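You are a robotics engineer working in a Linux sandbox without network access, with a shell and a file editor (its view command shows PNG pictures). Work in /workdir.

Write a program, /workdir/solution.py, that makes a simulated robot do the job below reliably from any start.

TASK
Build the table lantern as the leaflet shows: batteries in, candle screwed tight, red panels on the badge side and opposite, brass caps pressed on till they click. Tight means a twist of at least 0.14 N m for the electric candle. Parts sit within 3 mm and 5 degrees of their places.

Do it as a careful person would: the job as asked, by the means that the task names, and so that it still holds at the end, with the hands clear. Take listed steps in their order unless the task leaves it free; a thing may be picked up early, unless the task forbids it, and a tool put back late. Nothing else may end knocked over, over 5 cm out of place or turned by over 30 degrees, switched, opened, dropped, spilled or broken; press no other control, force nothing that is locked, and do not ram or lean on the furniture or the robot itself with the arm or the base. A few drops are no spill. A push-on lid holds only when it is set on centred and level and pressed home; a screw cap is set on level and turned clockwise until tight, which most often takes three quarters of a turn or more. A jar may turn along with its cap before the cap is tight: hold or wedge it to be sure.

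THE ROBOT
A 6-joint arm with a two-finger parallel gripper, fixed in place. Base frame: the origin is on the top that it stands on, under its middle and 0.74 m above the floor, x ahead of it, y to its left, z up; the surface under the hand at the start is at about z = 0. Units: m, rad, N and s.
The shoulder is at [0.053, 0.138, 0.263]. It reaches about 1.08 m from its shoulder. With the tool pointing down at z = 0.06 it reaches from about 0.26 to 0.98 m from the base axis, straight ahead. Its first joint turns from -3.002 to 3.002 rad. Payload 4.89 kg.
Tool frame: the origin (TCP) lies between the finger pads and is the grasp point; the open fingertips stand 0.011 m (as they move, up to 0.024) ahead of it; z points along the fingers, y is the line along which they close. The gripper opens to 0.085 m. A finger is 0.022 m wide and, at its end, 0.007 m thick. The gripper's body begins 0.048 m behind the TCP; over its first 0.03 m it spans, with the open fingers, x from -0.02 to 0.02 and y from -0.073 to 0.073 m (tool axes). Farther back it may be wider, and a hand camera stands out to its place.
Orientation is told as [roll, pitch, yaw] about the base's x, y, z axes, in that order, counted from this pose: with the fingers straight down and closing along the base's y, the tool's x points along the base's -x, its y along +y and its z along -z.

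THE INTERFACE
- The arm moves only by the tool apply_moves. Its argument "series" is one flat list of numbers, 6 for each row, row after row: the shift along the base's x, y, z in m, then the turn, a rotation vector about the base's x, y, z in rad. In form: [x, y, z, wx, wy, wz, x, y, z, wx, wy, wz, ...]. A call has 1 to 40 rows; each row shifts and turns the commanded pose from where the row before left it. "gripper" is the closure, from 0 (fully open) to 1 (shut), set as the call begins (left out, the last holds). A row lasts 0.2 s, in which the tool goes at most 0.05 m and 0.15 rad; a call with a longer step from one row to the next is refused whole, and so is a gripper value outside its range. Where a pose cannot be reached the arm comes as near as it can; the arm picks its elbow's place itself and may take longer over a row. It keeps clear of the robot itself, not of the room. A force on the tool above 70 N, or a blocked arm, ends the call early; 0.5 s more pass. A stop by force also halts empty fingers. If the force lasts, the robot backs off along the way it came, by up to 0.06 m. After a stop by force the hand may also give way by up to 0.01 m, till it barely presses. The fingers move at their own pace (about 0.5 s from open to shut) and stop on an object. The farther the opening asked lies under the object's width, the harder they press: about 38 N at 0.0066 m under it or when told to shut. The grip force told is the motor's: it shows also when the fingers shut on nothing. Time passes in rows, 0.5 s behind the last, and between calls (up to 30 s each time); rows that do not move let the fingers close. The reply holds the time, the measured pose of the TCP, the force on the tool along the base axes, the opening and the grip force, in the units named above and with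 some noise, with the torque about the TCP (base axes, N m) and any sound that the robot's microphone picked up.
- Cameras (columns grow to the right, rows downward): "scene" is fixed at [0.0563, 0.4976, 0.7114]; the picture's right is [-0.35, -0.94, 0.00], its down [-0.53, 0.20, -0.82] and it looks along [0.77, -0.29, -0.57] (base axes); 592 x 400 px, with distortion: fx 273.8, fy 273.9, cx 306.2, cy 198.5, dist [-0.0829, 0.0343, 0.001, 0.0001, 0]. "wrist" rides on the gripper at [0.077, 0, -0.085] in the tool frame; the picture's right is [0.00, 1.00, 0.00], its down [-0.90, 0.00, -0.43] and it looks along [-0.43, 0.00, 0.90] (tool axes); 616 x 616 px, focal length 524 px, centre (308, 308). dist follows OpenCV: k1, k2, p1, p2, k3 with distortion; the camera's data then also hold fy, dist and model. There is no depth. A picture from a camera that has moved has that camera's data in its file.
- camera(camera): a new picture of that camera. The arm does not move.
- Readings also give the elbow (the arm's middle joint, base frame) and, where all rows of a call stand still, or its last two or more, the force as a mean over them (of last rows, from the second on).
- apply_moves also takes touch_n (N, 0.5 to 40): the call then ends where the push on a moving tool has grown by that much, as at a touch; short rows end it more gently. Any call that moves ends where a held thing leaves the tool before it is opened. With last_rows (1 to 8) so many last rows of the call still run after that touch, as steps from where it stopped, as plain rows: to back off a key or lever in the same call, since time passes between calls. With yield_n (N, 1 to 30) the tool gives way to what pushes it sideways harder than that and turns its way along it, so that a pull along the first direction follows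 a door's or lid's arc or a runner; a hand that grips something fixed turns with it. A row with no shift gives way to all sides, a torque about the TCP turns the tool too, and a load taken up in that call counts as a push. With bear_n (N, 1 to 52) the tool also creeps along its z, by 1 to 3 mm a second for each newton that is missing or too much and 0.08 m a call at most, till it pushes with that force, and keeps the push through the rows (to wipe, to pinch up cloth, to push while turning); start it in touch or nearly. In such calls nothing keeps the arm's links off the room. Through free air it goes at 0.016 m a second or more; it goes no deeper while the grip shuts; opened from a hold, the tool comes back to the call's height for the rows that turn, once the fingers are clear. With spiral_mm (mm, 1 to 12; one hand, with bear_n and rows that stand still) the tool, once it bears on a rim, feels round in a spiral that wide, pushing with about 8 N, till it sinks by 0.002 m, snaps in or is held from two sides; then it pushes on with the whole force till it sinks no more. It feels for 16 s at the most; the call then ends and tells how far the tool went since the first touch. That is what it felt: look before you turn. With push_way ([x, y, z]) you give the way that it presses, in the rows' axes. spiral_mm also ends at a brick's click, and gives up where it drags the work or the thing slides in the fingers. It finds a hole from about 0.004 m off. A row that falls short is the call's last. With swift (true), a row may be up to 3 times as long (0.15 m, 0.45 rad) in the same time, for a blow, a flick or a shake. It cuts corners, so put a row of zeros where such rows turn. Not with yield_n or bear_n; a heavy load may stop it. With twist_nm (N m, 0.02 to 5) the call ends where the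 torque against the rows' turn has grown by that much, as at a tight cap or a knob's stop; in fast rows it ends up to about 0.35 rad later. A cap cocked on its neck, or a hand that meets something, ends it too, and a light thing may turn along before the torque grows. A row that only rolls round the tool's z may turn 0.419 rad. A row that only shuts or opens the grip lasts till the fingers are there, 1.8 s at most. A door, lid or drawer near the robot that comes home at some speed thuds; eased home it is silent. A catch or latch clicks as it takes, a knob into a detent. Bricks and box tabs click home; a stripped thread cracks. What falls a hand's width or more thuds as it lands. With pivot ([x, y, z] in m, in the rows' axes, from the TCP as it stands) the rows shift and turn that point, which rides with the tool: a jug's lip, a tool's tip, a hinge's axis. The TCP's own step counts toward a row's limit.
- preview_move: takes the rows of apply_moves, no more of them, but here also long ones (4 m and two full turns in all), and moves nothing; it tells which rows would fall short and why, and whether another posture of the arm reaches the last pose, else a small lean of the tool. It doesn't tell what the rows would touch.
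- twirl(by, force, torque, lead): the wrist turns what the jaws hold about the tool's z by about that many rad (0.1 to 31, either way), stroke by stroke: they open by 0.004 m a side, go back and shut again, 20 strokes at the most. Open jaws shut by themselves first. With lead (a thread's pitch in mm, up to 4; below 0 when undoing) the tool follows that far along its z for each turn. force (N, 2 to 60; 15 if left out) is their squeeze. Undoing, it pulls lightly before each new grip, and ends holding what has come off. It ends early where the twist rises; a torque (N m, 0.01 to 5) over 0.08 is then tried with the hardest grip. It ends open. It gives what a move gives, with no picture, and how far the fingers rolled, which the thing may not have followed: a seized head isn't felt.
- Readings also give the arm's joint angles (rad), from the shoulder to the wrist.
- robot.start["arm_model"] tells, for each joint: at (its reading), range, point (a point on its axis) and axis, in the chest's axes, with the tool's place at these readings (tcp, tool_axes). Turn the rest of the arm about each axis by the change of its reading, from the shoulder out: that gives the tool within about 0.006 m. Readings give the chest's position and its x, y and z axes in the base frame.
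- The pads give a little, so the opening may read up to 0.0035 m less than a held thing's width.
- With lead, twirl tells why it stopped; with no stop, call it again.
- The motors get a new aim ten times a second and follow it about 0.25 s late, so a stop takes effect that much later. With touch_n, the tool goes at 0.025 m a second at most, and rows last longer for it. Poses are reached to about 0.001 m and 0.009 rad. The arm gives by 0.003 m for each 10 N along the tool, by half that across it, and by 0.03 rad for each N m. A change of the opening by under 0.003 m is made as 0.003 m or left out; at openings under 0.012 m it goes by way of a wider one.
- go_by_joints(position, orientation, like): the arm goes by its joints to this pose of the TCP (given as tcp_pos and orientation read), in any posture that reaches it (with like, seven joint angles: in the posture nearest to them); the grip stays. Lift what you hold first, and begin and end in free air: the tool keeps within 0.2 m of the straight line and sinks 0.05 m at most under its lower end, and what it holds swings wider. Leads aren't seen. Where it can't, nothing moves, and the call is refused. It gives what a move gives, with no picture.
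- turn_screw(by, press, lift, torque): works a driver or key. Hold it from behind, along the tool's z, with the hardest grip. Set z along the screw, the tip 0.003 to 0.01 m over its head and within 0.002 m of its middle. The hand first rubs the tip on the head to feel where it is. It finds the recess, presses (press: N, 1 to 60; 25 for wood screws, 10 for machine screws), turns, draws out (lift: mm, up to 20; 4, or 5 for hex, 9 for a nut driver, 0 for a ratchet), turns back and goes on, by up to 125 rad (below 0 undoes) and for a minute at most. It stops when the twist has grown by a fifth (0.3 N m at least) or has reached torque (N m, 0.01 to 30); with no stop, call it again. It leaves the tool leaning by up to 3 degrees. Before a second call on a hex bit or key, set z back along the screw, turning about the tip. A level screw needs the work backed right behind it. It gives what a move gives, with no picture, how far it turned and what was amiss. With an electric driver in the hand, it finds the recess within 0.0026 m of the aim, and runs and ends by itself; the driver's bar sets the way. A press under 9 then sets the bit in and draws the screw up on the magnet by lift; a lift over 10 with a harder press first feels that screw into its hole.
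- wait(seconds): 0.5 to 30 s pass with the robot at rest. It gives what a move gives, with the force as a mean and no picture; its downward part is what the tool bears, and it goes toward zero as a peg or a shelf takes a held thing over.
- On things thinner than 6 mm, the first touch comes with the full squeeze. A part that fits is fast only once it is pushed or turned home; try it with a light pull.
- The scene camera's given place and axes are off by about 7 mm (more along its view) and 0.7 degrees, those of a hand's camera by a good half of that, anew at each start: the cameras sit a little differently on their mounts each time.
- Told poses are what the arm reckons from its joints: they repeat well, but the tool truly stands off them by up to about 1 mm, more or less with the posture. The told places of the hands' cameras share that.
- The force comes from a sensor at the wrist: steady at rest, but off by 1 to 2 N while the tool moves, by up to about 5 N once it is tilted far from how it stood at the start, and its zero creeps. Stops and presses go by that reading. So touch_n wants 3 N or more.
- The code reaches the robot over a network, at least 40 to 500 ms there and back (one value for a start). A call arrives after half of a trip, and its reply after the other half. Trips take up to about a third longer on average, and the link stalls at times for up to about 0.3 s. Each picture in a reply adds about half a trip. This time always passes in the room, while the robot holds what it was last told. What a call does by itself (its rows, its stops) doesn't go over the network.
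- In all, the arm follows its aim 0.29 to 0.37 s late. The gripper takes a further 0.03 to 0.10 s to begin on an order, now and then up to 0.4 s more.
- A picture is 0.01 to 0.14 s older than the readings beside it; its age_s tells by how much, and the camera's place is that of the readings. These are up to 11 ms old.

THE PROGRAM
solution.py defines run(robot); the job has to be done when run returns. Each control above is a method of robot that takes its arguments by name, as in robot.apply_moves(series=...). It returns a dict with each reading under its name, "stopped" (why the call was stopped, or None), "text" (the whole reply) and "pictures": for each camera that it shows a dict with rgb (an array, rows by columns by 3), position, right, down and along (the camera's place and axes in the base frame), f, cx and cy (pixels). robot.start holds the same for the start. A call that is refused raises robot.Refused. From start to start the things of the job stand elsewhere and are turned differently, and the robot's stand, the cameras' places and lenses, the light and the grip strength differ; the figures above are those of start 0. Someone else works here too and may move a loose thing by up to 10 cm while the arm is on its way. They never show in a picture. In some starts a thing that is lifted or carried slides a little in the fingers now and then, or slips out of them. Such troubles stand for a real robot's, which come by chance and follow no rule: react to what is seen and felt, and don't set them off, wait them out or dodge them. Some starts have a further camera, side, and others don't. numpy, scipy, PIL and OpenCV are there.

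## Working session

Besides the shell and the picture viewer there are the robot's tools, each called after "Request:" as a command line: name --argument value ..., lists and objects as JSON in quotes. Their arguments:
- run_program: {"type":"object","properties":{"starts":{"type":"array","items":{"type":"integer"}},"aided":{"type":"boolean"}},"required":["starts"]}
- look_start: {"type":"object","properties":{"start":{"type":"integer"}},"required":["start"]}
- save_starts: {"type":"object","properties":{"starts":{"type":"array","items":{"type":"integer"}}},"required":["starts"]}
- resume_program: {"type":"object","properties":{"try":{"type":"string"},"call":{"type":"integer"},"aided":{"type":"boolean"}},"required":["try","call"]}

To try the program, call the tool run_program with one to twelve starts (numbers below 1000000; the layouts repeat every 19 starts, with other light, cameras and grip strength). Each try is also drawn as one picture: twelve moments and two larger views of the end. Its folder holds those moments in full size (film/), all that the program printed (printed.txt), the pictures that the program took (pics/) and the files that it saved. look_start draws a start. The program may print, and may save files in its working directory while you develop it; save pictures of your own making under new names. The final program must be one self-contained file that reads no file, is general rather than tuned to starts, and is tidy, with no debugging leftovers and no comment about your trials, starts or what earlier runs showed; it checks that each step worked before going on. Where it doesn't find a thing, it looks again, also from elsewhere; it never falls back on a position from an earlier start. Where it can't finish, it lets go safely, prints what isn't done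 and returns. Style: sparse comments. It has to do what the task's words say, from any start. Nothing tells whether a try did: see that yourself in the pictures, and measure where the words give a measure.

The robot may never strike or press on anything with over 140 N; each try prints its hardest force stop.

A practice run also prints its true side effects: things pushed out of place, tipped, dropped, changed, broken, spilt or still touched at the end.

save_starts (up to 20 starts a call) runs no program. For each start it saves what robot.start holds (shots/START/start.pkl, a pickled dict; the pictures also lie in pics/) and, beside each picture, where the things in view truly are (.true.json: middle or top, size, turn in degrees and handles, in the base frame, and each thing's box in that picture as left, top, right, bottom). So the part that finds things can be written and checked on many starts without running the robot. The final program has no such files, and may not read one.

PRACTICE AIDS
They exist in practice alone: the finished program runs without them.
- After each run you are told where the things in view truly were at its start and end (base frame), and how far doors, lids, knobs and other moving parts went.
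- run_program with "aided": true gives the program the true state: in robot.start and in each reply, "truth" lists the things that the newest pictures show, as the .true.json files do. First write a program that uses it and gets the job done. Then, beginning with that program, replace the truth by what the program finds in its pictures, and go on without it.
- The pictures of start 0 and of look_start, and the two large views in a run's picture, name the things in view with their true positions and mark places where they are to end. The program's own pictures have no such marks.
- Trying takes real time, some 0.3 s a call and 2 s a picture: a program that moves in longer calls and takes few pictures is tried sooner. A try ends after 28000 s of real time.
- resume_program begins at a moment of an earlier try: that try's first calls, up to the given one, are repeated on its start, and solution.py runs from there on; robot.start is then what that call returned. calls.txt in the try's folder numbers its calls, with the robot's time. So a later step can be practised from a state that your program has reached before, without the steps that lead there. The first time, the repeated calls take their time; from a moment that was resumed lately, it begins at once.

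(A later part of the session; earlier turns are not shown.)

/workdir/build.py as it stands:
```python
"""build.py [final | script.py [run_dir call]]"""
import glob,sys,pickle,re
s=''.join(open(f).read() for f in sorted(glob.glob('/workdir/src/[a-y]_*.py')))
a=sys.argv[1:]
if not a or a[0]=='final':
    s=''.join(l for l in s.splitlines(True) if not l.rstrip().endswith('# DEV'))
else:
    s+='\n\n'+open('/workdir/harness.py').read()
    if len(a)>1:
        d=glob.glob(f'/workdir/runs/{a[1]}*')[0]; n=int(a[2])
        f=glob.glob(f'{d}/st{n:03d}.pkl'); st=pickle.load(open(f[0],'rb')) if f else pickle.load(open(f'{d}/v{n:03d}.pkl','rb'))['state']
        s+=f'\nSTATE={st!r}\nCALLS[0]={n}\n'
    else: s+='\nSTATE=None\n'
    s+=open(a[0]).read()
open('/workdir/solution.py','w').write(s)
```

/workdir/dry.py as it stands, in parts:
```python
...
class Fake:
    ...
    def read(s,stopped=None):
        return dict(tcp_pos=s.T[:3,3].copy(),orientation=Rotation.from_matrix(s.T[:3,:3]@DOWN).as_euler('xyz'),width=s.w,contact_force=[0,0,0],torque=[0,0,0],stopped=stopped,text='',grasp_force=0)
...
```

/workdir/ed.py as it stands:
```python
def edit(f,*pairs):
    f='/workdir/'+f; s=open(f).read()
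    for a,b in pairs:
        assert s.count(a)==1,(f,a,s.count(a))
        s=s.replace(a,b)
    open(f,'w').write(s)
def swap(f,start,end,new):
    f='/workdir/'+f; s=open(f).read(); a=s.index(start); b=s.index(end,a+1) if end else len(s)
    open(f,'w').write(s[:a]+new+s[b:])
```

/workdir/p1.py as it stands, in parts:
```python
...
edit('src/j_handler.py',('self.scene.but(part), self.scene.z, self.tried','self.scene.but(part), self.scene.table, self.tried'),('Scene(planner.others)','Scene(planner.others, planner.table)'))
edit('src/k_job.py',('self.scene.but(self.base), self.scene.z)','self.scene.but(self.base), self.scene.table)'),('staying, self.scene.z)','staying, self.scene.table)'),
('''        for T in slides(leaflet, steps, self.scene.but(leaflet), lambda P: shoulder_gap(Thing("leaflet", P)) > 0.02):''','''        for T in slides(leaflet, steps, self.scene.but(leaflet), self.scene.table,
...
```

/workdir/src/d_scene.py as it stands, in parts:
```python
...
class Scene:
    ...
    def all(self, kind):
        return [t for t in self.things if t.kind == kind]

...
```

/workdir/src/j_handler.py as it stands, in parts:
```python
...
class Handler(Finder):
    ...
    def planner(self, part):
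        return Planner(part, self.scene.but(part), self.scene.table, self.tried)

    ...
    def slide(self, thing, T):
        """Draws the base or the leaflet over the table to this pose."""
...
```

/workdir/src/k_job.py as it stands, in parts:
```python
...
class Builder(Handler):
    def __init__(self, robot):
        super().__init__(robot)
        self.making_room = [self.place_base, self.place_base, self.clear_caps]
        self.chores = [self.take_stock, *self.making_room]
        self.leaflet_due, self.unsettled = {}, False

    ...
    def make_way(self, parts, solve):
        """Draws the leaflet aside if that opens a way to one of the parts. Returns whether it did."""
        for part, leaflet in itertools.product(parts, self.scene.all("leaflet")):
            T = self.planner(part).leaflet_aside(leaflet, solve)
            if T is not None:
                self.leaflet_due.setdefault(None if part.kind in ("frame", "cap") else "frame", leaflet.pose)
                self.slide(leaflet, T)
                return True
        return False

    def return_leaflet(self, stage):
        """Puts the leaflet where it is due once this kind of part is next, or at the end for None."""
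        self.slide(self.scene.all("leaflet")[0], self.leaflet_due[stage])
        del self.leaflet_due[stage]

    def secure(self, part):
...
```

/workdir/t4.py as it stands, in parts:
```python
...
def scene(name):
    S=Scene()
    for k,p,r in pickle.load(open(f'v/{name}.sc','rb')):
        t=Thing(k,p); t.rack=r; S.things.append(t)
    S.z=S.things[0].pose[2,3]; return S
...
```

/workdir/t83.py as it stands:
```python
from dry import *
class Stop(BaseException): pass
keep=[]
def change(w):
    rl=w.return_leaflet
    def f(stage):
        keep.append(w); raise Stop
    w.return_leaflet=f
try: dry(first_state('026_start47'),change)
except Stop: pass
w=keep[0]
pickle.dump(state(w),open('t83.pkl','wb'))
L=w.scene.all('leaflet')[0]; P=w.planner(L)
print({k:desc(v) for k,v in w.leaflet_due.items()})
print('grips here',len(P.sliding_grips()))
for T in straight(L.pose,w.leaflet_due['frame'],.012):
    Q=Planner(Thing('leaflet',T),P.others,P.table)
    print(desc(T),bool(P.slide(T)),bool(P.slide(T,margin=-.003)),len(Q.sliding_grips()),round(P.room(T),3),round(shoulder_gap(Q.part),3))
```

```bash
cd /workdir && cat wk.py; sed -i "s/^pickle.dump(state(w).*/pickle.dump(([(t.kind,t.pose) for t in w.scene.things],w.leaflet_due,w.scene.table.z,w.scene.table.outline),open('t83.pkl','wb'))/" t83.py && python3 t83.py
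```

```text
from sv import *
import re
_h=open('harness.py').read()
exec(_h[_h.index('def restore'):]); exec(_h[_h.index('def diff'):_h.index('T0 =')])
class FakeRobot:
    class Refused(Exception): pass
def worker(run,n):
    d=glob.glob(f'/workdir/runs/{run}*')[0]; f=glob.glob(f'{d}/st{n:03d}.pkl')
    s=pickle.load(open(f[0],'rb')) if f else pickle.load(open(f'{d}/v{n:03d}.pkl','rb'))['state']
    l=[l for l in open(d+'/raw.txt') if int(l.split()[0])<=n][-1]
    A=np.array(s['aim']); r=FakeRobot(); r.start=dict(tcp_pos=A[:3,3],orientation=Rotation.from_matrix(A[:3,:3]@DOWN).as_euler('xyz'),width=float(re.search(r' w ([-\d.]+)',l)[1]),contact_force=[0,0,0])
    w=Builder(r); restore(w,s); return w
def nearest(w,T,width=None,k=3):
    sp=w.space(); b=body_balls(joints_for(T),width or sp.width,sp.load); out=[]
    for t in w.scene.but(w.held):
        g=t.shape.distance(carry(inverse(t.pose),b[:,:3]))-b[:,3]; i=g.argmin(); out.append((round(g[i]*1e3,1),t.kind,int(i-len(b)),b[i].round(3)))
    return sorted(out,key=lambda o:o[0])[:k]
{'frame': '(465.9,-162.2,20.0) yaw 94.1 tilt 0.0'}
grips here 67
(453.7,-201.0,20.0) yaw 123.6 tilt 0.0 True True 57 0.02 0.061
(455.8,-194.5,20.0) yaw 118.7 tilt 0.0 True True 40 0.032 0.041
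(457.8,-188.1,20.0) yaw 113.8 tilt 0.0 True True 16 0.044 0.023
(459.8,-181.6,20.0) yaw 108.9 tilt 0.0 False True 0 0.057 0.008
(461.9,-175.2,20.0) yaw 104.0 tilt 0.0 False False 0 0.054 0.003
(463.9,-168.7,20.0) yaw 99.0 tilt 0.0 False False 0 0.051 0.008
(465.9,-162.2,20.0) yaw 94.1 tilt 0.0 False False 35 0.049 0.023
```

```bash
cd /workdir && python3 - <<'EOF'
from ed import edit
edit('src/k_job.py',
("self.leaflet_due, self.unsettled = {}, False","self.leaflet_due, self.leaflet_stops, self.unsettled = {}, [], False"),
("""else "frame", leaflet.pose)
""","""else "frame", leaflet.pose)
                self.leaflet_stops.append(leaflet.pose)
"""),
("""        self.slide(self.scene.all("leaflet")[0], self.leaflet_due[stage])
        del self.leaflet_due[stage]
""","""        leaflet, due = self.scene.all("leaflet")[0], self.leaflet_due[stage]
        while self.leaflet_stops and not self.planner(leaflet).slide(due, margin=-0.003):
            self.slide(leaflet, self.leaflet_stops.pop())
        self.slide(leaflet, due)
        del self.leaflet_due[stage], self.leaflet_stops[:]
"""))
EOF
(python3 dry.py 026_start47 026_start56 & python3 dry.py 044_start132 045_start137; wait) | cut -c1-170; grep -n "def find_leaflet" -A22 src/d_scene.py
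```

```text
044_start132 44s down 3 slide ['leaflet', 'leaflet', 'leaflet'] q [-1.7 -0.7] {'the lantern is built': 1}
026_start47 45s down 4 slide ['leaflet', 'leaflet', 'leaflet', 'leaflet', 'leaflet'] q [-1.6 -0.5] {'the lantern is built': 1}
045_start137 40s down 3 slide ['leaflet', 'leaflet', 'leaflet'] q [-1.7 -0.5] {'the lantern is built': 1}
026_start56 55s down 4 slide ['leaflet', 'leaflet', 'leaflet'] q [-1.6 -1. ] {'the lantern is built': 1}
294:    def find_leaflet(self, plan):
295-        """Adds or replaces the leaflet if it shows."""
296-        shape, others, fits = SHAPES["leaflet"], self.but(*self.all("leaflet")), []
297-        for T in plan.matches(shape, level(0, 0, self.z), 2 * PI, 16):
298-            found = fit(shape, T, plan.views, (0.02, 0.02, 0.005, 0, 0, 0.2), others, reach=0.02)
299-            ahead = found.pose[0, 3] > 0.25
300-            if ahead and found.count > 120 and found.score > 0.25 and is_paper(found.pose, plan.views):
301-                fits.append(found)
302-        log('leaflet', [(desc(f.pose), round(f.score, 2), f.count) for f in sorted(fits, key=lambda f: -f.score)[:3]])  # DEV
303-        if fits:
304-            T = max(fits, key=lambda f: f.score ** 2 * f.count).pose
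305-            self.things = others + [Thing("leaflet", level(*T[:2, 3], self.z, heading(T[:3, 0])))]
306-
307-    def surfaces(self, view, pixel, height):
308-        """Where a pixel's ray is at this height over the table, and over any low top that it meets."""
309-        yield view.hit(pixel, self.z + height)
310-        for thing in self.things:
311-            if thing.kind in (*RACKS, "base", "holder"):
312-                spot = view.hit(pixel, self.z + thing.shape.boxes[0][1][2] + height)
313-                if thing.shape.distance(carry(inverse(thing.pose), [spot - (height + 0.001) * EZ]))[0] < 0:
314-                    yield spot
315-
316-    def colour_spots(self, kind, views):
```

```bash
cd /workdir && python3 build.py final && cp solution.py fin_092.py && rm -rf src_bak_092 && cp -r src src_bak_092 && (python3 -m pyflakes solution.py || true) && python3 -c "import ast;ast.parse(open('solution.py').read())" && grep -n "log(\|DEV\|open(\|pickle" solution.py | head; wc solution.py; df -h /workdir | tail -1
```

```text
393:    gx, gy = gradients(cv2.GaussianBlur(np.log(image + np.float32(15)), (0, 0), blur))
432:        return np.log(cv2.GaussianBlur(self.smooth, (0, 0), 0.8) + 6)
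  2795  17131 137714 solution.py
/dev/vda        252G  8.7G   73G  11% /
python3.13: No module named pyflakes
```

Request:
run_program --starts '[1033,1034,1035,1056,1057,1045]'

```text
start 1033: the program ran to its end; ended at 1144 s after 461 calls; force stops 0; side effects: none; picture: runs/092_start1033/film.png
truly, at the start (base frame, m): lantern base middle [0.764, -0.286, 0.048], turned 29.0 degrees; lantern battery middle [0.754, -0.09, 0.045], turned 65.0 degrees; lantern battery middle [0.494, -0.119, 0.045], turned -62.0 degrees; grooved post middle [0.59, -0.148, 0.122], turned 90.0 degrees; grooved post middle [0.59, -0.092, 0.122], turned 180.0 degrees; grooved post middle [0.59, -0.038, 0.122], turned 90.0 degrees; grooved post middle [0.59, 0.017, 0.122], turned 0.0 degrees; red paper panel middle [0.63, -0.665, 0.08], turned 180.0 degrees; lattice strip middle [0.795, -0.663, 0.043], turned 180.0 degrees; blue paper panel middle [0.63, -0.61, 0.08], turned -180.0 degrees; lattice strip middle [0.795, -0.608, 0.043], turned 180.0 degrees; red paper panel middle [0.63, -0.555, 0.08], turned 180.0 degrees; lattice strip middle [0.795, -0.553, 0.043], turned 180.0 degrees; blue paper panel middle [0.63, -0.495, 0.08], turned -180.0 degrees; lattice strip middle [0.795, -0.498, 0.043], turned 180.0 degrees; lantern top frame middle [0.774, 0.05, 0.045], turned 78.0 degrees
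truly, at the end (base frame, m): lantern base middle [0.764, -0.286, 0.048], turned 29.0 degrees; grooved post middle [0.843, -0.308, 0.131], turned 120.0 degrees; grooved post middle [0.786, -0.207, 0.131], turned -150.0 degrees; grooved post middle [0.742, -0.365, 0.131], turned 30.0 degrees; grooved post middle [0.685, -0.264, 0.131], turned -61.0 degrees; red paper panel middle [0.792, -0.336, 0.111], turned 30.0 degrees; lattice strip middle [0.735, -0.235, 0.186], turned -151.0 degrees; lattice strip middle [0.792, -0.337, 0.186], turned 30.0 degrees; red paper panel middle [0.735, -0.235, 0.111], turned -151.0 degrees; blue paper panel middle [0.713, -0.314, 0.111], turned -60.0 degrees; lattice strip middle [0.713, -0.314, 0.186], turned -60.0 degrees; lantern top frame middle [0.764, -0.286, 0.23], turned 29.0 degrees; electric candle middle [0.764, -0.286, 0.103], turned -95.0 degrees; corner cap middle [0.742, -0.365, 0.228], turned -119.0 degrees; corner cap middle [0.685, -0.264, 0.228], turned -106.0 degrees; corner cap middle [0.843, -0.308, 0.228], turned -105.0 degrees
the lantern is built

start 1034: the program ran to its end; ended at 1299 s after 465 calls; force stops 0; side effects: none; picture: runs/092_start1034/film.png
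truly, at the start (base frame, m): lantern base middle [0.683, -0.299, 0.048], turned 142.0 degrees; lantern battery middle [0.844, -0.232, 0.045], turned -56.0 degrees; lantern battery middle [0.881, -0.187, 0.045], turned 140.0 degrees; grooved post middle [0.59, -0.148, 0.122], turned 90.0 degrees; grooved post middle [0.59, -0.092, 0.122], turned 180.0 degrees; grooved post middle [0.59, -0.038, 0.122], turned 90.0 degrees; grooved post middle [0.59, 0.017, 0.122], turned 0.0 degrees; red paper panel middle [0.63, -0.665, 0.08], turned 180.0 degrees; lattice strip middle [0.795, -0.662, 0.043], turned 180.0 degrees; blue paper panel middle [0.63, -0.61, 0.08], turned -180.0 degrees; lattice strip middle [0.795, -0.607, 0.043], turned 180.0 degrees; red paper panel middle [0.63, -0.555, 0.08], turned 180.0 degrees; lattice strip middle [0.795, -0.552, 0.043], turned 180.0 degrees; blue paper panel middle [0.63, -0.495, 0.08], turned -180.0 degrees; lattice strip middle [0.795, -0.497, 0.043], turned 180.0 degrees; lantern top frame middle [0.744, 0.11, 0.045], turned -12.0 degrees
truly, at the end (base frame, m): lantern base middle [0.682, -0.299, 0.048], turned 142.0 degrees; grooved post middle [0.692, -0.38, 0.131], turned 52.0 degrees; grooved post middle [0.764, -0.289, 0.131], turned 142.0 degrees; grooved post middle [0.672, -0.217, 0.131], turned -127.0 degrees; grooved post middle [0.601, -0.309, 0.131], turned -38.0 degrees; red paper panel middle [0.718, -0.253, 0.111], turned -38.0 degrees; lattice strip middle [0.637, -0.264, 0.186], turned -128.0 degrees; blue paper panel middle [0.728, -0.335, 0.111], turned 52.0 degrees; lattice strip middle [0.728, -0.335, 0.186], turned 52.0 degrees; red paper panel middle [0.646, -0.345, 0.111], turned -38.0 degrees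; lattice strip middle [0.718, -0.253, 0.186], turned 142.0 degrees; blue paper panel middle [0.637, -0.263, 0.111], turned -128.0 degrees; lattice strip middle [0.646, -0.345, 0.186], turned -38.0 degrees; lantern top frame middle [0.682, -0.298, 0.23], turned -38.0 degrees; electric candle middle [0.682, -0.299, 0.103], turned -100.0 degrees; corner cap middle [0.62, 0.023, 0.029], turned -169.0 degrees
setback: the fingers missed the cap
setback: the fingers missed the cap
setback: no cap can be reached
setback: no cap can be reached
setback: no cap can be reached
setback: no cap can be reached
setback: no cap can be reached
setback: no cap can be reached
setback: no cap can be reached
setback: no cap can be reached
setback: no cap can be reached
setback: no cap can be reached
setback: no cap can be reached
setback: no cap can be reached
setback: no cap can be reached
setback: no cap can be reached
setback: no cap can be reached
setback: no cap can be reached
setback: no cap can be reached
not done: 1 x cap not fitted

start 1035: the program ran to its end; ended at 2275 s after 1112 calls; force stops 0; side effects: an knob2 on the floor; picture: runs/092_start1035/film.png
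truly, at the start (base frame, m): lantern base middle [0.664, -0.369, 0.048], turned -115.0 degrees; lantern battery middle [0.821, -0.441, 0.045], turned -14.0 degrees; lantern battery middle [0.8, 0.044, 0.045], turned -24.0 degrees; grooved post middle [0.54, -0.148, 0.122], turned 90.0 degrees; grooved post middle [0.54, -0.092, 0.122], turned 180.0 degrees; grooved post middle [0.54, -0.038, 0.122], turned 90.0 degrees; grooved post middle [0.54, 0.017, 0.122], turned 0.0 degrees; red paper panel middle [0.58, -0.665, 0.08], turned 180.0 degrees; lattice strip middle [0.745, -0.663, 0.043], turned 180.0 degrees; blue paper panel middle [0.58, -0.61, 0.08], turned -180.0 degrees; lattice strip middle [0.745, -0.608, 0.043], turned 180.0 degrees; red paper panel middle [0.58, -0.555, 0.08], turned 180.0 degrees; lattice strip middle [0.745, -0.553, 0.043], turned 180.0 degrees; blue paper panel middle [0.58, -0.495, 0.08], turned -180.0 degrees; lattice strip middle [0.745, -0.498, 0.043], turned 180.0 degrees; lantern top frame middle [0.673, 0.035, 0.045], turned 81.0 degrees
truly, at the end (base frame, m): lantern base middle [0.664, -0.369, 0.048], turned -115.0 degrees; lantern battery middle [0.66, -0.376, 0.08], turned -129.0 degrees; lantern battery middle [0.668, -0.361, 0.081], turned -135.0 degrees; grooved post middle [0.692, -0.446, 0.131], turned 65.0 degrees; grooved post middle [0.741, -0.341, 0.131], turned 155.0 degrees; grooved post middle [0.587, -0.397, 0.131], turned -25.0 degrees; grooved post middle [0.636, -0.292, 0.131], turned -115.0 degrees; red paper panel middle [0.717, -0.393, 0.111], turned 65.0 degrees; lattice strip middle [0.612, -0.344, 0.186], turned -115.0 degrees; blue paper panel middle [0.64, -0.422, 0.111], turned -25.0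 degrees; lattice strip middle [0.717, -0.393, 0.186], turned 65.0 degrees; red paper panel middle [0.612, -0.344, 0.111], turned -115.0 degrees; lattice strip middle [0.64, -0.422, 0.186], turned -25.0 degrees; blue paper panel middle [0.689, -0.316, 0.111], turned -25.0 degrees; lattice strip middle [0.689, -0.316, 0.186], turned -25.0 degrees; lantern top frame middle [0.664, -0.369, 0.23], turned -115.0 degrees
setback: stopped in row 7: the held thing left the tool; the commanded pose is now the measured one
setback: the cap slipped out of the fingers
setback: stopped in row 5: the held thing left the tool; the commanded pose is now the measured one
setback: the cap slipped out of the fingers
setback: stopped in row 5: the held thing left the tool; the commanded pose is now the measured one
setback: the cap slipped out of the fingers
setback: the cap is not where it was
setback: a cap is not to be found
setback: a cap is not to be found
setback: a cap is not to be found
setback: the cap is not where it was
setback: a cap is not to be found
setback: a cap is not to be found
setback: the cap is not where it was
setback: a cap is not to be found
setback: a cap is not to be found
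setback: the cap is not where it was
setback: a cap is not to be found
setback: a cap is not to be found
setback: the cap is not where it was
setback: a cap is not to be found
not done: 1 x cap not fitted

start 1056: the program ran to its end; ended at 1350 s after 545 calls; force stops 0; side effects: none; picture: runs/092_start1056/film.png
truly, at the start (base frame, m): lantern base middle [0.668, -0.306, 0.048], turned -162.0 degrees; lantern battery middle [0.81, -0.438, 0.045], turned 70.0 degrees; lantern battery middle [0.753, -0.154, 0.045], turned -74.0 degrees; grooved post middle [0.59, -0.148, 0.122], turned 90.0 degrees; grooved post middle [0.59, -0.092, 0.122], turned 180.0 degrees; grooved post middle [0.59, -0.038, 0.122], turned 90.0 degrees; grooved post middle [0.59, 0.017, 0.122], turned 0.0 degrees; red paper panel middle [0.63, -0.665, 0.08], turned 180.0 degrees; lattice strip middle [0.795, -0.663, 0.043], turned 180.0 degrees; blue paper panel middle [0.63, -0.61, 0.08], turned -180.0 degrees; lattice strip middle [0.795, -0.608, 0.043], turned 180.0 degrees; red paper panel middle [0.63, -0.555, 0.08], turned 180.0 degrees; lattice strip middle [0.795, -0.553, 0.043], turned 180.0 degrees; blue paper panel middle [0.63, -0.495, 0.08], turned -180.0 degrees; lattice strip middle [0.795, -0.498, 0.043], turned 180.0 degrees; lantern top frame middle [0.815, -0.006, 0.045], turned 78.0 degrees
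truly, at the end (base frame, m): lantern base middle [0.667, -0.305, 0.048], turned -162.0 degrees; grooved post middle [0.74, -0.343, 0.131], turned 108.0 degrees; grooved post middle [0.705, -0.232, 0.131], turned -162.0 degrees; grooved post middle [0.63, -0.378, 0.131], turned 18.0 degrees; grooved post middle [0.594, -0.268, 0.131], turned -72.0 degrees; red paper panel middle [0.685, -0.361, 0.111], turned 18.0 degrees; lattice strip middle [0.612, -0.323, 0.186], turned -72.0 degrees; blue paper panel middle [0.723, -0.288, 0.111], turned 108.0 degrees; lattice strip middle [0.722, -0.288, 0.186], turned 108.0 degrees; red paper panel middle [0.65, -0.25, 0.111], turned -162.0 degrees; blue paper panel middle [0.612, -0.323, 0.111], turned -72.0 degrees; lantern top frame middle [0.667, -0.306, 0.23], turned -162.0 degrees; electric candle middle [0.667, -0.305, 0.103], turned -112.0 degrees; corner cap middle [0.741, -0.343, 0.228], turned -117.0 degrees; corner cap middle [0.705, -0.232, 0.228], turned 104.0 degrees; corner cap middle [0.63, -0.378, 0.228], turned -100.0 degrees
setback: the lantern does not show where it was
setback: stopped in row 17: the held thing left the tool; the commanded pose is now the measured one
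setback: the cap slipped out of the fingers
setback: stopped in row 5: the held thing left the tool; the commanded pose is now the measured one
setback: the cap slipped out of the fingers
the lantern is built

start 1057: the program ran to its end; ended at 1139 s after 448 calls; force stops 0; side effects: none; picture: runs/092_start1057/film.png
truly, at the start (base frame, m): lantern base middle [0.721, -0.385, 0.048], turned 85.0 degrees; lantern battery middle [0.665, -0.246, 0.045], turned 69.0 degrees; lantern battery middle [0.653, -0.173, 0.045], turned -110.0 degrees; grooved post middle [0.54, -0.148, 0.122], turned 90.0 degrees; grooved post middle [0.54, -0.092, 0.122], turned 180.0 degrees; grooved post middle [0.54, -0.038, 0.122], turned 90.0 degrees; grooved post middle [0.54, 0.017, 0.122], turned 0.0 degrees; red paper panel middle [0.58, -0.665, 0.08], turned 180.0 degrees; lattice strip middle [0.745, -0.663, 0.043], turned 180.0 degrees; blue paper panel middle [0.58, -0.61, 0.08], turned -180.0 degrees; lattice strip middle [0.745, -0.608, 0.043], turned 180.0 degrees; red paper panel middle [0.58, -0.555, 0.08], turned 180.0 degrees; lattice strip middle [0.745, -0.553, 0.043], turned 180.0 degrees; blue paper panel middle [0.58, -0.495, 0.08], turned -180.0 degrees; lattice strip middle [0.745, -0.498, 0.043], turned 180.0 degrees; lantern top frame middle [0.707, 0.007, 0.045], turned -61.0 degrees
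truly, at the end (base frame, m): lantern base middle [0.721, -0.358, 0.048], turned 85.0 degrees; grooved post middle [0.774, -0.421, 0.131], turned 85.0 degrees; grooved post middle [0.784, -0.305, 0.131], turned 175.0 degrees; grooved post middle [0.658, -0.411, 0.131], turned -5.0 degrees; grooved post middle [0.668, -0.295, 0.131], turned -95.0 degrees; red paper panel middle [0.779, -0.363, 0.111], turned 85.0 degrees; lattice strip middle [0.779, -0.363, 0.186], turned 85.0 degrees; blue paper panel middle [0.716, -0.416, 0.111], turned -5.0 degrees; lattice strip middle [0.716, -0.416, 0.186], turned -5.0 degrees; red paper panel middle [0.663, -0.353, 0.111], turned -95.0 degrees; lattice strip middle [0.727, -0.3, 0.186], turned 175.0 degrees; blue paper panel middle [0.726, -0.3, 0.111], turned 175.0 degrees; lattice strip middle [0.663, -0.353, 0.186], turned -95.0 degrees; lantern top frame middle [0.721, -0.358, 0.23], turned -95.0 degrees; electric candle middle [0.721, -0.358, 0.103], turned -98.0 degrees; corner cap middle [0.774, -0.421, 0.228], turned -109.0 degrees
setback: the cap has shifted
the lantern is built

start 1045: the program ran to its end; ended at 1323 s after 489 calls; force stops 0; side effects: none; picture: runs/092_start1045/film.png
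truly, at the start (base frame, m): lantern base middle [0.537, 0.071, 0.028], turned 45.0 degrees; lantern battery middle [0.58, -0.055, 0.025], turned 46.0 degrees; lantern battery middle [0.489, 0.206, 0.025], turned -169.0 degrees; grooved post middle [0.596, 0.257, 0.102], turned 45.0 degrees; grooved post middle [0.635, 0.295, 0.102], turned 135.0 degrees; grooved post middle [0.673, 0.334, 0.102], turned 45.0 degrees; grooved post middle [0.712, 0.373, 0.102], turned -45.0 degrees; red paper panel middle [0.258, -0.138, 0.06], turned 135.0 degrees; lattice strip middle [0.377, -0.253, 0.023], turned 135.0 degrees; blue paper panel middle [0.297, -0.099, 0.06], turned 135.0 degrees; lattice strip middle [0.416, -0.214, 0.023], turned 135.0 degrees; red paper panel middle [0.336, -0.06, 0.06], turned 135.0 degrees; lattice strip middle [0.454, -0.175, 0.023], turned 135.0 degrees; blue paper panel middle [0.378, -0.017, 0.06], turned 135.0 degrees; lattice strip middle [0.493, -0.136, 0.023], turned 135.0 degrees; lantern top frame middle [0.852, 0.232, 0.025], turned -147.0 degrees
truly, at the end (base frame, m): lantern base middle [0.537, 0.071, 0.028], turned 45.0 degrees; lantern battery middle [0.543, 0.077, 0.06], turned 90.0 degrees; lantern battery middle [0.532, 0.064, 0.061], turned -121.0 degrees; grooved post middle [0.455, 0.071, 0.111], turned -45.0 degrees; grooved post middle [0.537, -0.011, 0.111], turned 44.0 degrees; grooved post middle [0.537, 0.153, 0.111], turned -135.0 degrees; grooved post middle [0.619, 0.071, 0.111], turned 135.0 degrees; red paper panel middle [0.497, 0.112, 0.091], turned -135.0 degrees; lattice strip middle [0.497, 0.03, 0.166], turned -45.0 degrees; blue paper panel middle [0.497, 0.03, 0.091], turned -45.0 degrees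; lattice strip middle [0.497, 0.112, 0.166], turned -135.0 degrees; red paper panel middle [0.578, 0.03, 0.091], turned 45.0 degrees; lattice strip middle [0.578, 0.03, 0.166], turned 45.0 degrees; blue paper panel middle [0.579, 0.112, 0.091], turned 135.0 degrees; lattice strip middle [0.579, 0.112, 0.166], turned 135.0 degrees; lantern top frame middle [0.537, 0.071, 0.21], turned 45.0 degrees
setback: the cap slipped out of the fingers
the lantern is built
```

```bash
cd /workdir && cat pl2.py mp.py; cat runs/092_start1034/printed.txt | head -5; tail -75 runs/092_start1034/calls.txt | cut -c1-220
```

```text
import sys,glob,json,re,numpy as np
d=glob.glob(f'runs/{sys.argv[1]}*')[0]
cams=[c for c in (l.split() for l in open(d+'/calls.txt')) if c[3]=='camera']
js=sorted(glob.glob(d+'/pics/*wrist.json'),key=lambda f:int(re.search(r'/(\d+)_',f[len(d):])[1]))[-len(cams):]
for c,f in zip(cams,js):
    if int(sys.argv[2])<=int(c[0])<=int(sys.argv[3]): print(c[0],c[1],f.split('/')[-1][:-11],np.round(json.load(open(f))['position'],2))
import sys,glob,cv2,numpy as np
ims=[]
for a in sys.argv[1:]:
    r,ns=a.split(':'); d=glob.glob(f'runs/{r}*')[0]
    for n in ns.split(','):
        f=sorted(glob.glob(d+'/pics/*wrist.png'))[int(n)] if n[0]=='-' else f'{d}/pics/{int(n):03d}_wrist.png'
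        im=cv2.resize(cv2.imread(f),(380,380),interpolation=cv2.INTER_AREA); cv2.putText(im,r[-4:]+' '+f[-13:-10],(4,16),0,.5,(0,255,255),1); ims.append(im)
c=min(len(ims),4 if len(ims) in(4,7,8) else 3)
while len(ims)%c: ims.append(0*ims[0])
cv2.imwrite('v/a.png',np.vstack([np.hstack(ims[i:i+c]) for i in range(0,len(ims),c)]))
setback: the fingers missed the cap
setback: the fingers missed the cap
setback: no cap can be reached
setback: no cap can be reached
setback: no cap can be reached
391 1099.2 s apply_moves
392 1099.5 s camera
393 1103.2 s apply_moves
394 1105.9 s apply_moves
395 1107.5 s apply_moves
396 1109.2 s apply_moves
397 1111.0 s apply_moves
398 1117.5 s apply_moves
399 1117.9 s camera
400 1122.5 s apply_moves
401 1124.1 s apply_moves
402 1126.3 s apply_moves
403 1136.0 s apply_moves
404 1137.8 s apply_moves
405 1138.2 s camera
406 1141.2 s apply_moves
407 1143.2 s apply_moves
408 1145.0 s apply_moves
409 1146.6 s apply_moves
410 1152.0 s apply_moves
411 1152.3 s camera
412 1156.6 s apply_moves
413 1157.8 s apply_moves
414 1159.0 s apply_moves
415 1160.2 s apply_moves
416 1161.4 s apply_moves
417 1162.6 s apply_moves
418 1164.2 s apply_moves
419 1165.9 s apply_moves
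420 1168.1 s apply_moves
421 1173.4 s apply_moves
422 1173.8 s camera
423 1178.6 s apply_moves
424 1180.2 s apply_moves
425 1182.5 s apply_moves
426 1189.8 s apply_moves
427 1191.5 s apply_moves
428 1191.9 s camera
429 1195.2 s apply_moves
430 1196.8 s apply_moves
431 1198.6 s apply_moves
432 1200.2 s apply_moves
433 1205.0 s apply_moves
434 1205.4 s camera
435 1209.6 s apply_moves
436 1210.8 s apply_moves
437 1212.0 s apply_moves
438 1213.1 s apply_moves
439 1214.3 s apply_moves
440 1215.7 s apply_moves
441 1217.5 s apply_moves
442 1219.5 s apply_moves
443 1225.2 s apply_moves
444 1225.6 s camera
445 1230.2 s apply_moves
446 1231.8 s apply_moves
447 1234.2 s apply_moves
448 1243.5 s apply_moves
449 1245.3 s apply_moves
450 1247.1 s apply_moves
451 1247.5 s camera
452 1250.8 s apply_moves
453 1252.8 s apply_moves
454 1254.6 s apply_moves
455 1256.2 s apply_moves
456 1261.1 s apply_moves
457 1261.5 s camera
458 1265.8 s apply_moves
459 1267.0 s apply_moves
460 1268.2 s apply_moves
461 1269.4 s apply_moves
462 1270.6 s apply_moves
463 1272.0 s apply_moves
464 1273.8 s apply_moves
465 1298.8 s apply_moves
```

View /workdir/runs/092_start1034/film.png

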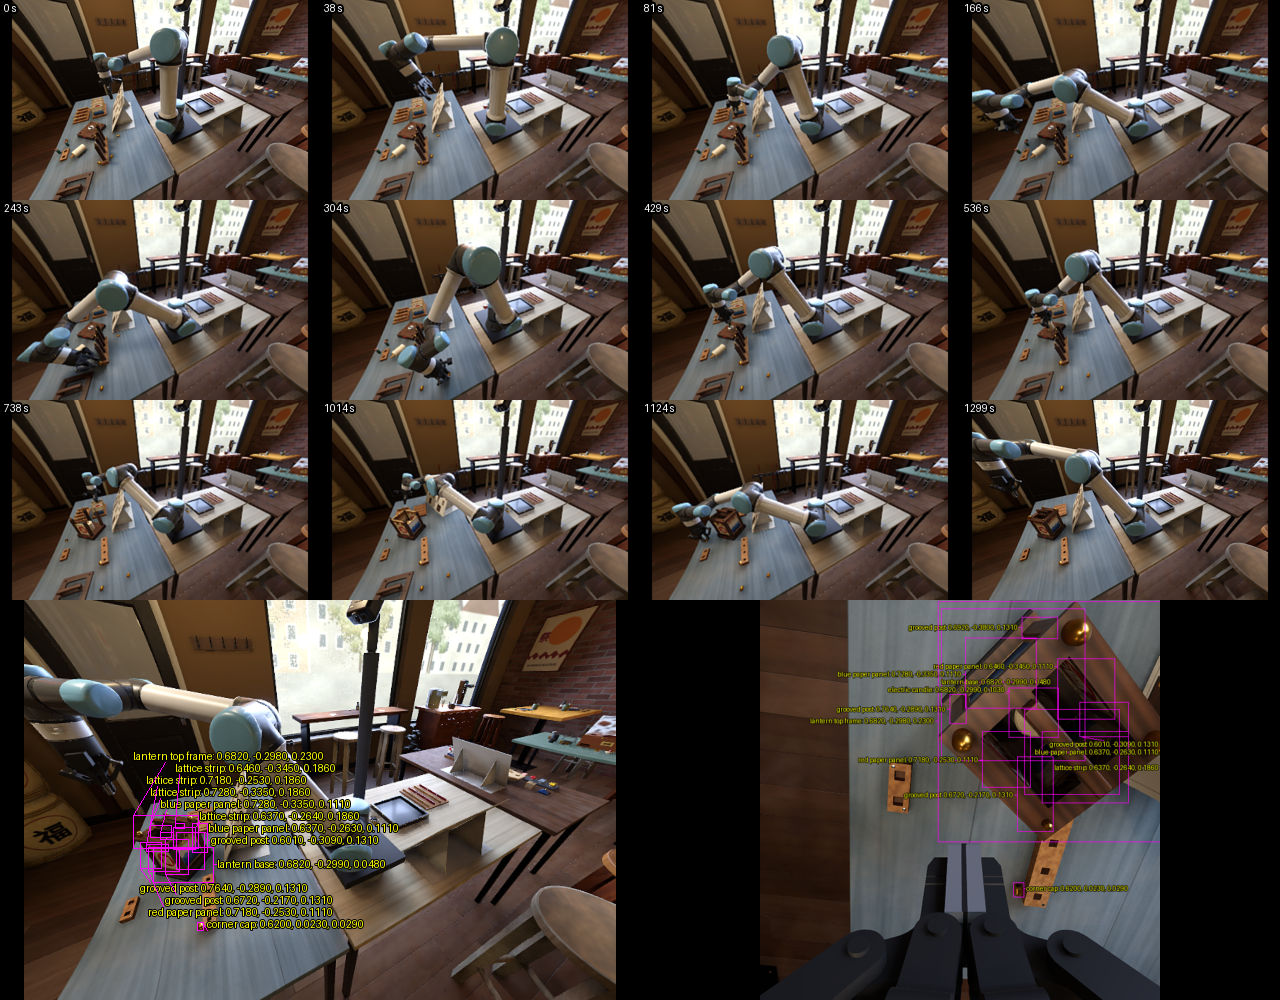

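```bash
cd /workdir && python3 pl2.py 092_start1034 40 150; sed -n 60,125p runs/092_start1034/calls.txt | tr '\n' ';'
```

```text
40 129.0 052 [ 0.85 -0.18  0.27]
42 133.7 055 [ 0.92 -0.31  0.27]
44 138.6 057 [ 0.74 -0.26  0.27]
46 148.2 060 [0.68 0.11 0.25]
48 157.4 063 [ 0.63 -0.12  0.32]
50 161.5 065 [ 0.78 -0.35  0.25]
52 166.6 068 [ 0.84 -0.18  0.25]
54 172.7 070 [ 0.57 -0.09  0.25]
56 179.1 073 [ 0.42 -0.07  0.25]
58 182.7 075 [ 0.5  -0.06  0.42]
60 185.4 077 [0.48 0.08 0.42]
62 190.5 080 [0.7  0.08 0.42]
65 203.2 084 [ 0.43 -0.02  0.16]
70 217.6 090 [0.51 0.14 0.13]
76 234.4 097 [0.68 0.   0.21]
83 252.8 105 [0.55 0.13 0.32]
85 257.3 108 [ 0.47 -0.08  0.41]
87 264.6 110 [0.67 0.12 0.25]
89 274.4 113 [ 0.7  -0.1   0.32]
92 284.3 116 [ 0.49 -0.16  0.21]
97 300.4 122 [0.44 0.17 0.18]
103 316.1 129 [0.68 0.02 0.21]
110 334.5 137 [0.55 0.14 0.32]
112 342.2 140 [ 0.72 -0.13  0.41]
114 344.9 142 [ 0.69 -0.1   0.32]
116 354.6 144 [0.67 0.11 0.25]
119 364.8 148 [ 0.8  -0.19  0.22]
125 382.4 154 [ 0.76 -0.32  0.22]
140 403.4 170 [ 0.77 -0.3   0.24]
145 417.1 176 [ 0.77 -0.23  0.22]
60 185.4 s camera;61 190.1 s apply_moves;62 190.5 s camera;63 195.7 s apply_moves;64 202.8 s apply_moves;65 203.2 s camera;66 207.5 s apply_moves;67 209.2 s apply_moves;68 211.4 s apply_moves;69 217.2 s apply_moves;70 217.6 s camera;71 221.4 s apply_moves;72 223.0 s apply_moves;73 224.8 s apply_moves;74 229.1 s apply_moves;75 234.0 s apply_moves;76 234.4 s camera;77 238.9 s apply_moves;78 240.7 s apply_moves;79 243.2 s apply_moves;80 245.5 s apply_moves;81 247.3 s apply_moves;82 252.4 s apply_moves;83 252.8 s camera;84 256.9 s apply_moves;85 257.3 s camera;86 264.2 s apply_moves;87 264.6 s camera;88 274.0 s apply_moves;89 274.4 s camera;90 279.4 s apply_moves;91 283.9 s apply_moves;92 284.3 s camera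;93 288.9 s apply_moves;94 290.6 s apply_moves;95 292.8 s apply_moves;96 300.0 s apply_moves;97 300.4 s camera;98 304.4 s apply_moves;99 306.1 s apply_moves;100 307.8 s apply_moves;101 311.8 s apply_moves;102 315.7 s apply_moves;103 316.1 s camera;104 320.6 s apply_moves;105 322.2 s apply_moves;106 324.6 s apply_moves;107 327.0 s apply_moves;108 328.6 s apply_moves;109 334.1 s apply_moves;110 334.5 s camera;111 341.8 s apply_moves;112 342.2 s camera;113 344.5 s apply_moves;114 344.9 s camera;115 354.3 s apply_moves;116 354.6 s camera;117 357.4 s apply_moves;118 364.4 s apply_moves;119 364.8 s camera;120 369.4 s apply_moves;121 371.0 s apply_moves;122 373.2 s apply_moves;123 380.3 s apply_moves;124 382.1 s apply_moves;125 382.4 s camera;
```

```bash
cd /workdir && python3 mp.py 092_start1034:60,97,105,110,129,144; cat runs/092_start1034/pics/097_wrist.json; cat src/e_arm.py | sed -n 1,330p
```

```text
{"position": [0.6833, 0.0044, 0.2091], "right": [0.2069, 0.9784, 0.0033], "down": [0.9396, -0.1978, -0.2792], "along": [-0.2725, 0.0609, -0.9603], "f": 524.3, "cx": 308.0, "cy": 308.0, "age_s": 0.032}

# ---------------------------------------------------------------- the arm

SHOULDER, MAST = np.array([0.06, 0.0, 0.263]), np.array([-0.082, -0.204])
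UPPER_ARM, FOREARM, WRIST, SIDESTEP, HAND = 0.425, 0.392, 0.1, 0.134, 0.242
JOINT_LOW = np.array([-2.4, -1.0, 0.22, -1.0, 0.45, -2.98])
JOINT_HIGH = np.array([2.0, 1.8, 2.72, 4.6, 2.6, 2.98])
LEEWAY, OPEN = 0.2, 0.085
NO_LOAD = np.zeros((0, 3))


class Trouble(Exception):
    """A step did not go as planned."""


class Blocked(Trouble):
    """The arm cannot get to where it should."""


def joints_for(T, leeway=0.0):
    """The joint angles for a tool pose with the elbow up, or None."""
    z = T[:3, 2]
    hub = T[:3, 3] - HAND * z - SHOULDER
    swing = heading(hub) - np.arcsin(min(SIDESTEP / np.hypot(hub[0], hub[1]), 1))
    ahead, left = np.array([np.cos(swing), np.sin(swing), 0]), np.array([-np.sin(swing), np.cos(swing), 0])
    pitch = np.arctan2(-z @ ahead, -z[2])
    link = np.cos(pitch) * ahead - np.sin(pitch) * EZ
    out, up = (hub - WRIST * link) @ ahead, (hub - WRIST * link)[2]
    cosine = (out ** 2 + up ** 2 - UPPER_ARM ** 2 - FOREARM ** 2) / (2 * UPPER_ARM * FOREARM)
    if abs(cosine) > 1:
        return None
    elbow = np.arccos(cosine)
    lift = np.arctan2(out, up) - np.arctan2(FOREARM * np.sin(elbow), UPPER_ARM + FOREARM * cosine)
    roll = np.arctan2(link @ T[:3, 1], -link @ T[:3, 0])
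    q = np.array([swing, lift, elbow, lift + elbow - pitch, np.arccos(np.clip(z @ left, -1, 1)), roll])
    return q if np.all((JOINT_LOW - leeway < q) & (q < JOINT_HIGH + leeway)) else None


def skeleton(q):
    """The arm's left direction, its elbow, wrist and hub, and the tool pose."""
    ahead, left = np.array([np.cos(q[0]), np.sin(q[0]), 0]), np.array([-np.sin(q[0]), np.cos(q[0]), 0])
    pitch = q[1] + q[2] - q[3]
    elbow = SHOULDER + UPPER_ARM * (np.sin(q[1]) * ahead + np.cos(q[1]) * EZ)
    wrist = elbow + FOREARM * (np.sin(q[1] + q[2]) * ahead + np.cos(q[1] + q[2]) * EZ)
    hub = wrist + SIDESTEP * left + WRIST * (np.cos(pitch) * ahead - np.sin(pitch) * EZ)
    axes = rot(EZ * q[0]) @ rot(EY * pitch) @ rot(EX * (PI / 2 - q[4])) @ DOWN @ rot(EZ * q[5])
    return left, elbow, wrist, hub, pose(hub + HAND * axes[:, 2], axes)


def tool_at(q):
    return skeleton(q)[-1]


def beads(a, b, radius, count):
    return np.c_[a + np.linspace(0, 1, count)[:, None] * (b - a), np.full(count, radius)]


def packed(low, high):
    """Balls that fill a box given in mm."""
    low, high = np.minimum(low, high) * MM, np.maximum(low, high) * MM
    r = min(high - low) / 2
    grid = [np.linspace(a + r, b - r, 1 + int(np.ceil((b - a - 2 * r) / (1.4 * r) - 0.01))) for a, b in zip(low, high)]
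    return np.array([(*p, r) for p in itertools.product(*grid)] + [(*p, 0) for p in itertools.product(*zip(low, high))])


@functools.cache
def hand_balls(width):
    """The hand at an opening given in mm, as balls in the tool's frame."""
    tip, half = fingertip(width * MM) / MM, width / 2
    boxes = [((-20, -65 - width / 10, -85), (20, 65 + width / 10, -58)), ((-20, -40, -70), (20, 40, -48)),
             ((-58, -18, -128), (-35, 18, -92)), ((40, -16, -135), (101, 16, -88))]
    for s in (-1, 1):
        boxes += [((-11, s * half, tip - 38), (11, s * (half + 7), tip)),
                  ((-12, s * (half + 3), tip - 45), (12, s * (half + 13), tip - 12)),
                  ((-17, s * (half + 2), tip - 60), (17, s * (half + 31), tip - 42)),
                  ((-19, s * half, -70), (19, s * (53 + 0.24 * width), tip - 58))]
    return np.concatenate([packed(*box) for box in boxes] + [beads(-0.11 * EZ, -0.15 * EZ, 0.042, 3)])


def body_balls(q, width, load):
    """The arm, the hand and the points that it carries, or None where the robot would meet itself."""
    left, elbow, wrist, hub, T = skeleton(q)
    side, onward, z = wrist + SIDESTEP * left, (wrist - elbow) / FOREARM, T[:3, 2]
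    hand = np.concatenate([hand_balls(round(width / MM)), np.c_[load, np.zeros(len(load))]])
    hand = np.c_[carry(T, hand[:, :3]), hand[:, 3]]
    limbs = np.concatenate([beads(SHOULDER - 0.12 * EZ, SHOULDER, 0.08, 3),
                            beads(SHOULDER + 0.14 * left, elbow + 0.14 * left, 0.07, 13),
                            beads(elbow + 0.15 * left, elbow + 0.01 * left, 0.068, 5),
                            beads(elbow + 0.007 * left, wrist + 0.007 * left, 0.046, 17)])
    if np.min(cdist(hand[:, :3], limbs[:, :3]) - hand[:, 3:] - limbs[:, 3]) < 0.011:
        return None
    if np.min(np.linalg.norm(limbs[:, :2] - MAST, axis=1) - limbs[:, 3]) < 0.062 or cdist([wrist], limbs[:3, :3]).min() < 0.168:
        return None
    knuckles = [(*(SHOULDER + 0.14 * left), 0.076), (*(wrist - 0.05 * onward), 0.054), (*wrist, 0.063),
                (*(wrist + 0.018 * left + 0.008 * onward), 0.063)]
    return np.concatenate([hand, limbs, knuckles, beads(wrist - 0.02 * left, side, 0.047, 5),
                           beads(side + 0.2 * (side - hub), hub, 0.045, 4), beads(hub - 0.02 * z, hub + 0.07 * z, 0.045, 3)])


def shoulder_gap(thing, swing=-1.3):
    """How near the shoulder comes to a thing as the arm swings from the left to this angle."""
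    swings = np.linspace(1.0, swing, 60)
    path = SHOULDER + 0.14 * np.c_[-np.sin(swings), np.cos(swings), 0 * swings]
    return thing.shape.distance(carry(inverse(thing.pose), path)).min() - 0.076


def joint_line(a, b):
    """Tool poses, a row apart, that take the joints straight from a to b."""
    steps = max(1, int(np.ceil(np.abs(b - a).max() / 0.14)))
    while True:
        poses = [tool_at(a + (b - a) * t) for t in np.linspace(0, 1, steps + 1)]
        most = np.max([np.divide(apart(*pair), (0.046, 0.14)) for pair in zip(poses, poses[1:])])
        if most <= 1:
            return poses[1:]
        steps = int(steps * most) + 1


def straight(A, B, stride=0.04):
    return between(A, B, max(1, int(np.ceil(np.max(np.divide(apart(A, B), (stride, min(0.14, 8 * stride))))))))


class Space:
    """Tells where the arm may go among some things, with a given opening and load."""

    def __init__(self, things, floor, width=OPEN, load=NO_LOAD, slack=0.0):
        self.things = [(t.shape, inverse(t.pose), t.centre) for t in things]
        self.floor, self.width, self.load, self.slack = floor, width, load, slack

    def gaps(self, postures):
        """The clearance at each posture, or -1 all through if any cannot be taken."""
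        balls = []
        for q in postures:
            balls.append(None if q is None else body_balls(q, self.width, self.load))
            if balls[-1] is None:
                return np.full(len(postures), -1.0)
        centres, radii = np.array(balls)[..., :3], np.array(balls)[..., 3]
        heights = centres[..., 2] - radii - self.floor
        gaps = np.minimum(np.minimum(5 * heights, heights + 0.005), 0.04)
        for shape, back, middle in self.things:
            close = np.sum((centres - middle) ** 2, axis=-1) < (radii + shape.radius + 0.05) ** 2
            if close.any():
                gaps[close] = np.minimum(gaps[close], shape.distance(carry(back, centres[close])) - radii[close])
        return gaps.min(1) + self.slack

    def gap(self, *poses):
        """The least clearance on straight lines through these tool poses."""
        way = list(poses[:1]) + [T for pair in zip(poses, poses[1:]) for T in straight(*pair, 0.015)]
        postures = [joints_for(T) for T in way]
        least = self.gaps(postures).min()
        return -1.0 if least > -1 and np.abs(np.diff(postures, axis=0)).max(initial=0) > 0.5 else least

    def open_between(self, a, b, room, first=1.0, last=1.0):
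        """Whether the joints can go straight with this much room, or less near a tight end."""
        length = np.abs(b - a) @ (0.8, 0.8, 0.55, 0.35, 0.35, 0.1)
        t = np.linspace(0, 1, int(length / 0.02) + 4)
        first, last = (0.6 * min(gap, 3 * gap - 0.001) for gap in (first, last))
        need = np.minimum(np.minimum(first + 8 * room * length * t, last + 8 * room * length * (1 - t)), room)
        return all(np.all(self.gaps(a + (b - a) * t[k::4, None]) > need[k::4]) for k in (2, 0, 1, 3))

    def route(self, A, B):
        """Postures that lead from one tool pose to the other, straight or up and over, or None."""
        a, b = joints_for(A, LEEWAY), joints_for(B, LEEWAY / 3)
        if a is None or b is None:
            return None
        first, last = self.gaps([a, b])
        for room in (0.025, 0.012, 0.005):
            if self.open_between(a, b, room, first, last):
                return [a, b]
            leaving, coming = [], []
            for height, righted in itertools.product(self.floor + np.arange(0.16, 0.56, 0.065), (False, True)):
                for T, q, gap, found, others in ((A, a, first, leaving, coming), (B, b, last, coming, leaving)):
                    via = raised(T, height, righted)
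                    if via is None or any(np.abs(via - v).max() < 0.03 for v in found):
                        continue
                    if self.open_between(q, via, room, gap):
                        found.append(via)
                        for other in others[:-3:-1]:
                            if self.open_between(via, other, room):
                                return [a, via, other, b] if found is leaving else [a, other, via, b]
        return None

    def way_out(self, T):
        """Postures that wind from a hemmed-in pose up into open air, found by a random tree, or None."""
        chance, ways = np.random.default_rng(0), [(T, [joints_for(T, LEEWAY)])]
        for _ in range(1500 if joints_for(T, LEEWAY) is not None else 0):
            A, way = ways[min(int(chance.exponential(0.2 * len(ways))), len(ways) - 1)]
            gap = self.gaps(way[-1:])[0]
            if A[2, 3] > self.floor + 0.36 and gap > 0.025:
                return way
            B = pose(A[:3, 3] + 0.01 * (EZ - A[:3, 2]) + chance.normal(0, 0.015, 3), rot(chance.normal(0, 0.08, 3)) @ A[:3, :3])
            q = joints_for(B)
            if q is not None and self.open_between(way[-1], q, 0.006, gap):
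                direct = len(way) > 1 and self.open_between(way[-2], q, 0.006, self.gaps(way[-2:-1])[0])
                ways.append((B, (way[:-1] if direct else way) + [q]))
                ways.sort(key=lambda w: -w[0][2, 3])
        return None

    def winding_route(self, A, B):
        out, home = self.way_out(A), self.way_out(B)
        across = out and home and self.route(tool_at(out[-1]), tool_at(home[-1]))
        return across and out[:-1] + across + home[-2::-1]


def raised(T, height, righted):
    """A posture with the tool over this pose, drawn in or out as far as the reach needs."""
    axes = T[:3, :3]
    if righted:
        axes = rot(unit(np.cross(axes[:, 2], -EZ)) * np.arccos(np.clip(-axes[2, 2], -1, 1))) @ axes
    for scale in (1, 0.97, 0.94, 0.9, 0.85, 0.78, 0.7, 1.15, 1.4):
        q = joints_for(pose((*T[:2, 3] * scale, max(height, T[2, 3])), axes))
        if q is not None:
            return q
    return None


class Arm:
    def __init__(self, robot):
        self.robot, self.reading = robot, robot.start
        self.aim, self.doubt = self.tool, np.full(6, 0.3)
        self.clicked = self.leant = False

    @property
    def tool(self):
        return pose(self.reading["tcp_pos"], Rotation.from_euler("xyz", self.reading["orientation"]).as_matrix() @ DOWN)

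    @property
    def width(self):
        return float(np.clip(self.reading["width"], 0, OPEN))

    @property
    def force(self):
        return np.array(self.reading["contact_force"])

    @property
    def twist(self):
        return self.reading["torque"][2]

    def heed_reply(self):
        """Notes what the last reply tells. Returns why the move counts as cut short, if it does."""
        text = self.reading["text"]
        self.clicked |= "snap" in text or "click" in text
        if "leant on" in text and not self.leant:
            self.leant = True
            return "the arm touched something"
        return "a pose is out of reach" if "out of reach" in text else self.reading["stopped"]

    def follow(self, poses, **options):
        """Sends one row for each pose. Returns why the robot stopped, if it did."""
        for first in range(0, len(poses), 40):
            way = [self.aim] + poses[first:first + 40]
            rows = [(*(B[:3, 3] - A[:3, 3]), *rotvec(B[:3, :3] @ A[:3, :3].T)) for A, B in zip(way, way[1:])]
            self.reading = self.robot.apply_moves(series=[float(v) for row in rows for v in row], **options)
            self.aim, stopped, tool = way[-1], self.heed_reply(), self.tool
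            if stopped and "row's line" in stopped:
                passed = [T for pair in zip(way, way[1:]) for T in [pair[0]] + straight(*pair, 0.0002)]
                self.aim = min(passed, key=lambda T: np.hypot(*np.multiply(apart(T, tool), (1, 0.05))))
                self.doubt += 50 * unit(np.multiply(rows[-1], (1, 1, 1, 0.05, 0.05, 0.05))) ** 2
            elif stopped or "bear_n" in options or "yield_n" in options:
                self.lose_track()
            if stopped:
                return stopped
        return None

    def through(self, *stations, **options):
        """Goes straight from station to station, each a pose and the stride to reach it with."""
        poses = [self.aim]
        for T, stride in stations:
            poses += straight(poses[-1], T, stride)
        return self.follow(poses[1:], **options)

    def line(self, T, stride=0.04, **options):
        return self.through((T, stride), **options)

    def shift(self, by, stride=0.04, **options):
        return self.line(shifted(self.aim, by), stride, **options)

    def fly(self, poses, **options):
        """A move through free air, at whose end the reckoned aim is checked against the reading."""
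        stopped = self.follow(poses + poses[-1:], **options)
        if stopped:
            raise Trouble(stopped)
        tool, gain = self.tool, self.doubt / (self.doubt + 1)
        self.aim = pose(self.aim[:3, 3] + gain[:3] * (tool - self.aim)[:3, 3],
                        rot(gain[3:] * rotvec(tool[:3, :3] @ self.aim[:3, :3].T)) @ self.aim[:3, :3])
        self.doubt = gain + 0.08
        if apart(tool, self.aim)[0] > 0.003:
            self.lose_track()

    def lose_track(self):
        self.aim, self.doubt = self.tool, np.full(6, 50.0)

    def grip(self, width):
        self.follow([self.aim] * 2, gripper=float(np.clip(1 - width / OPEN, 0, 1)))
```

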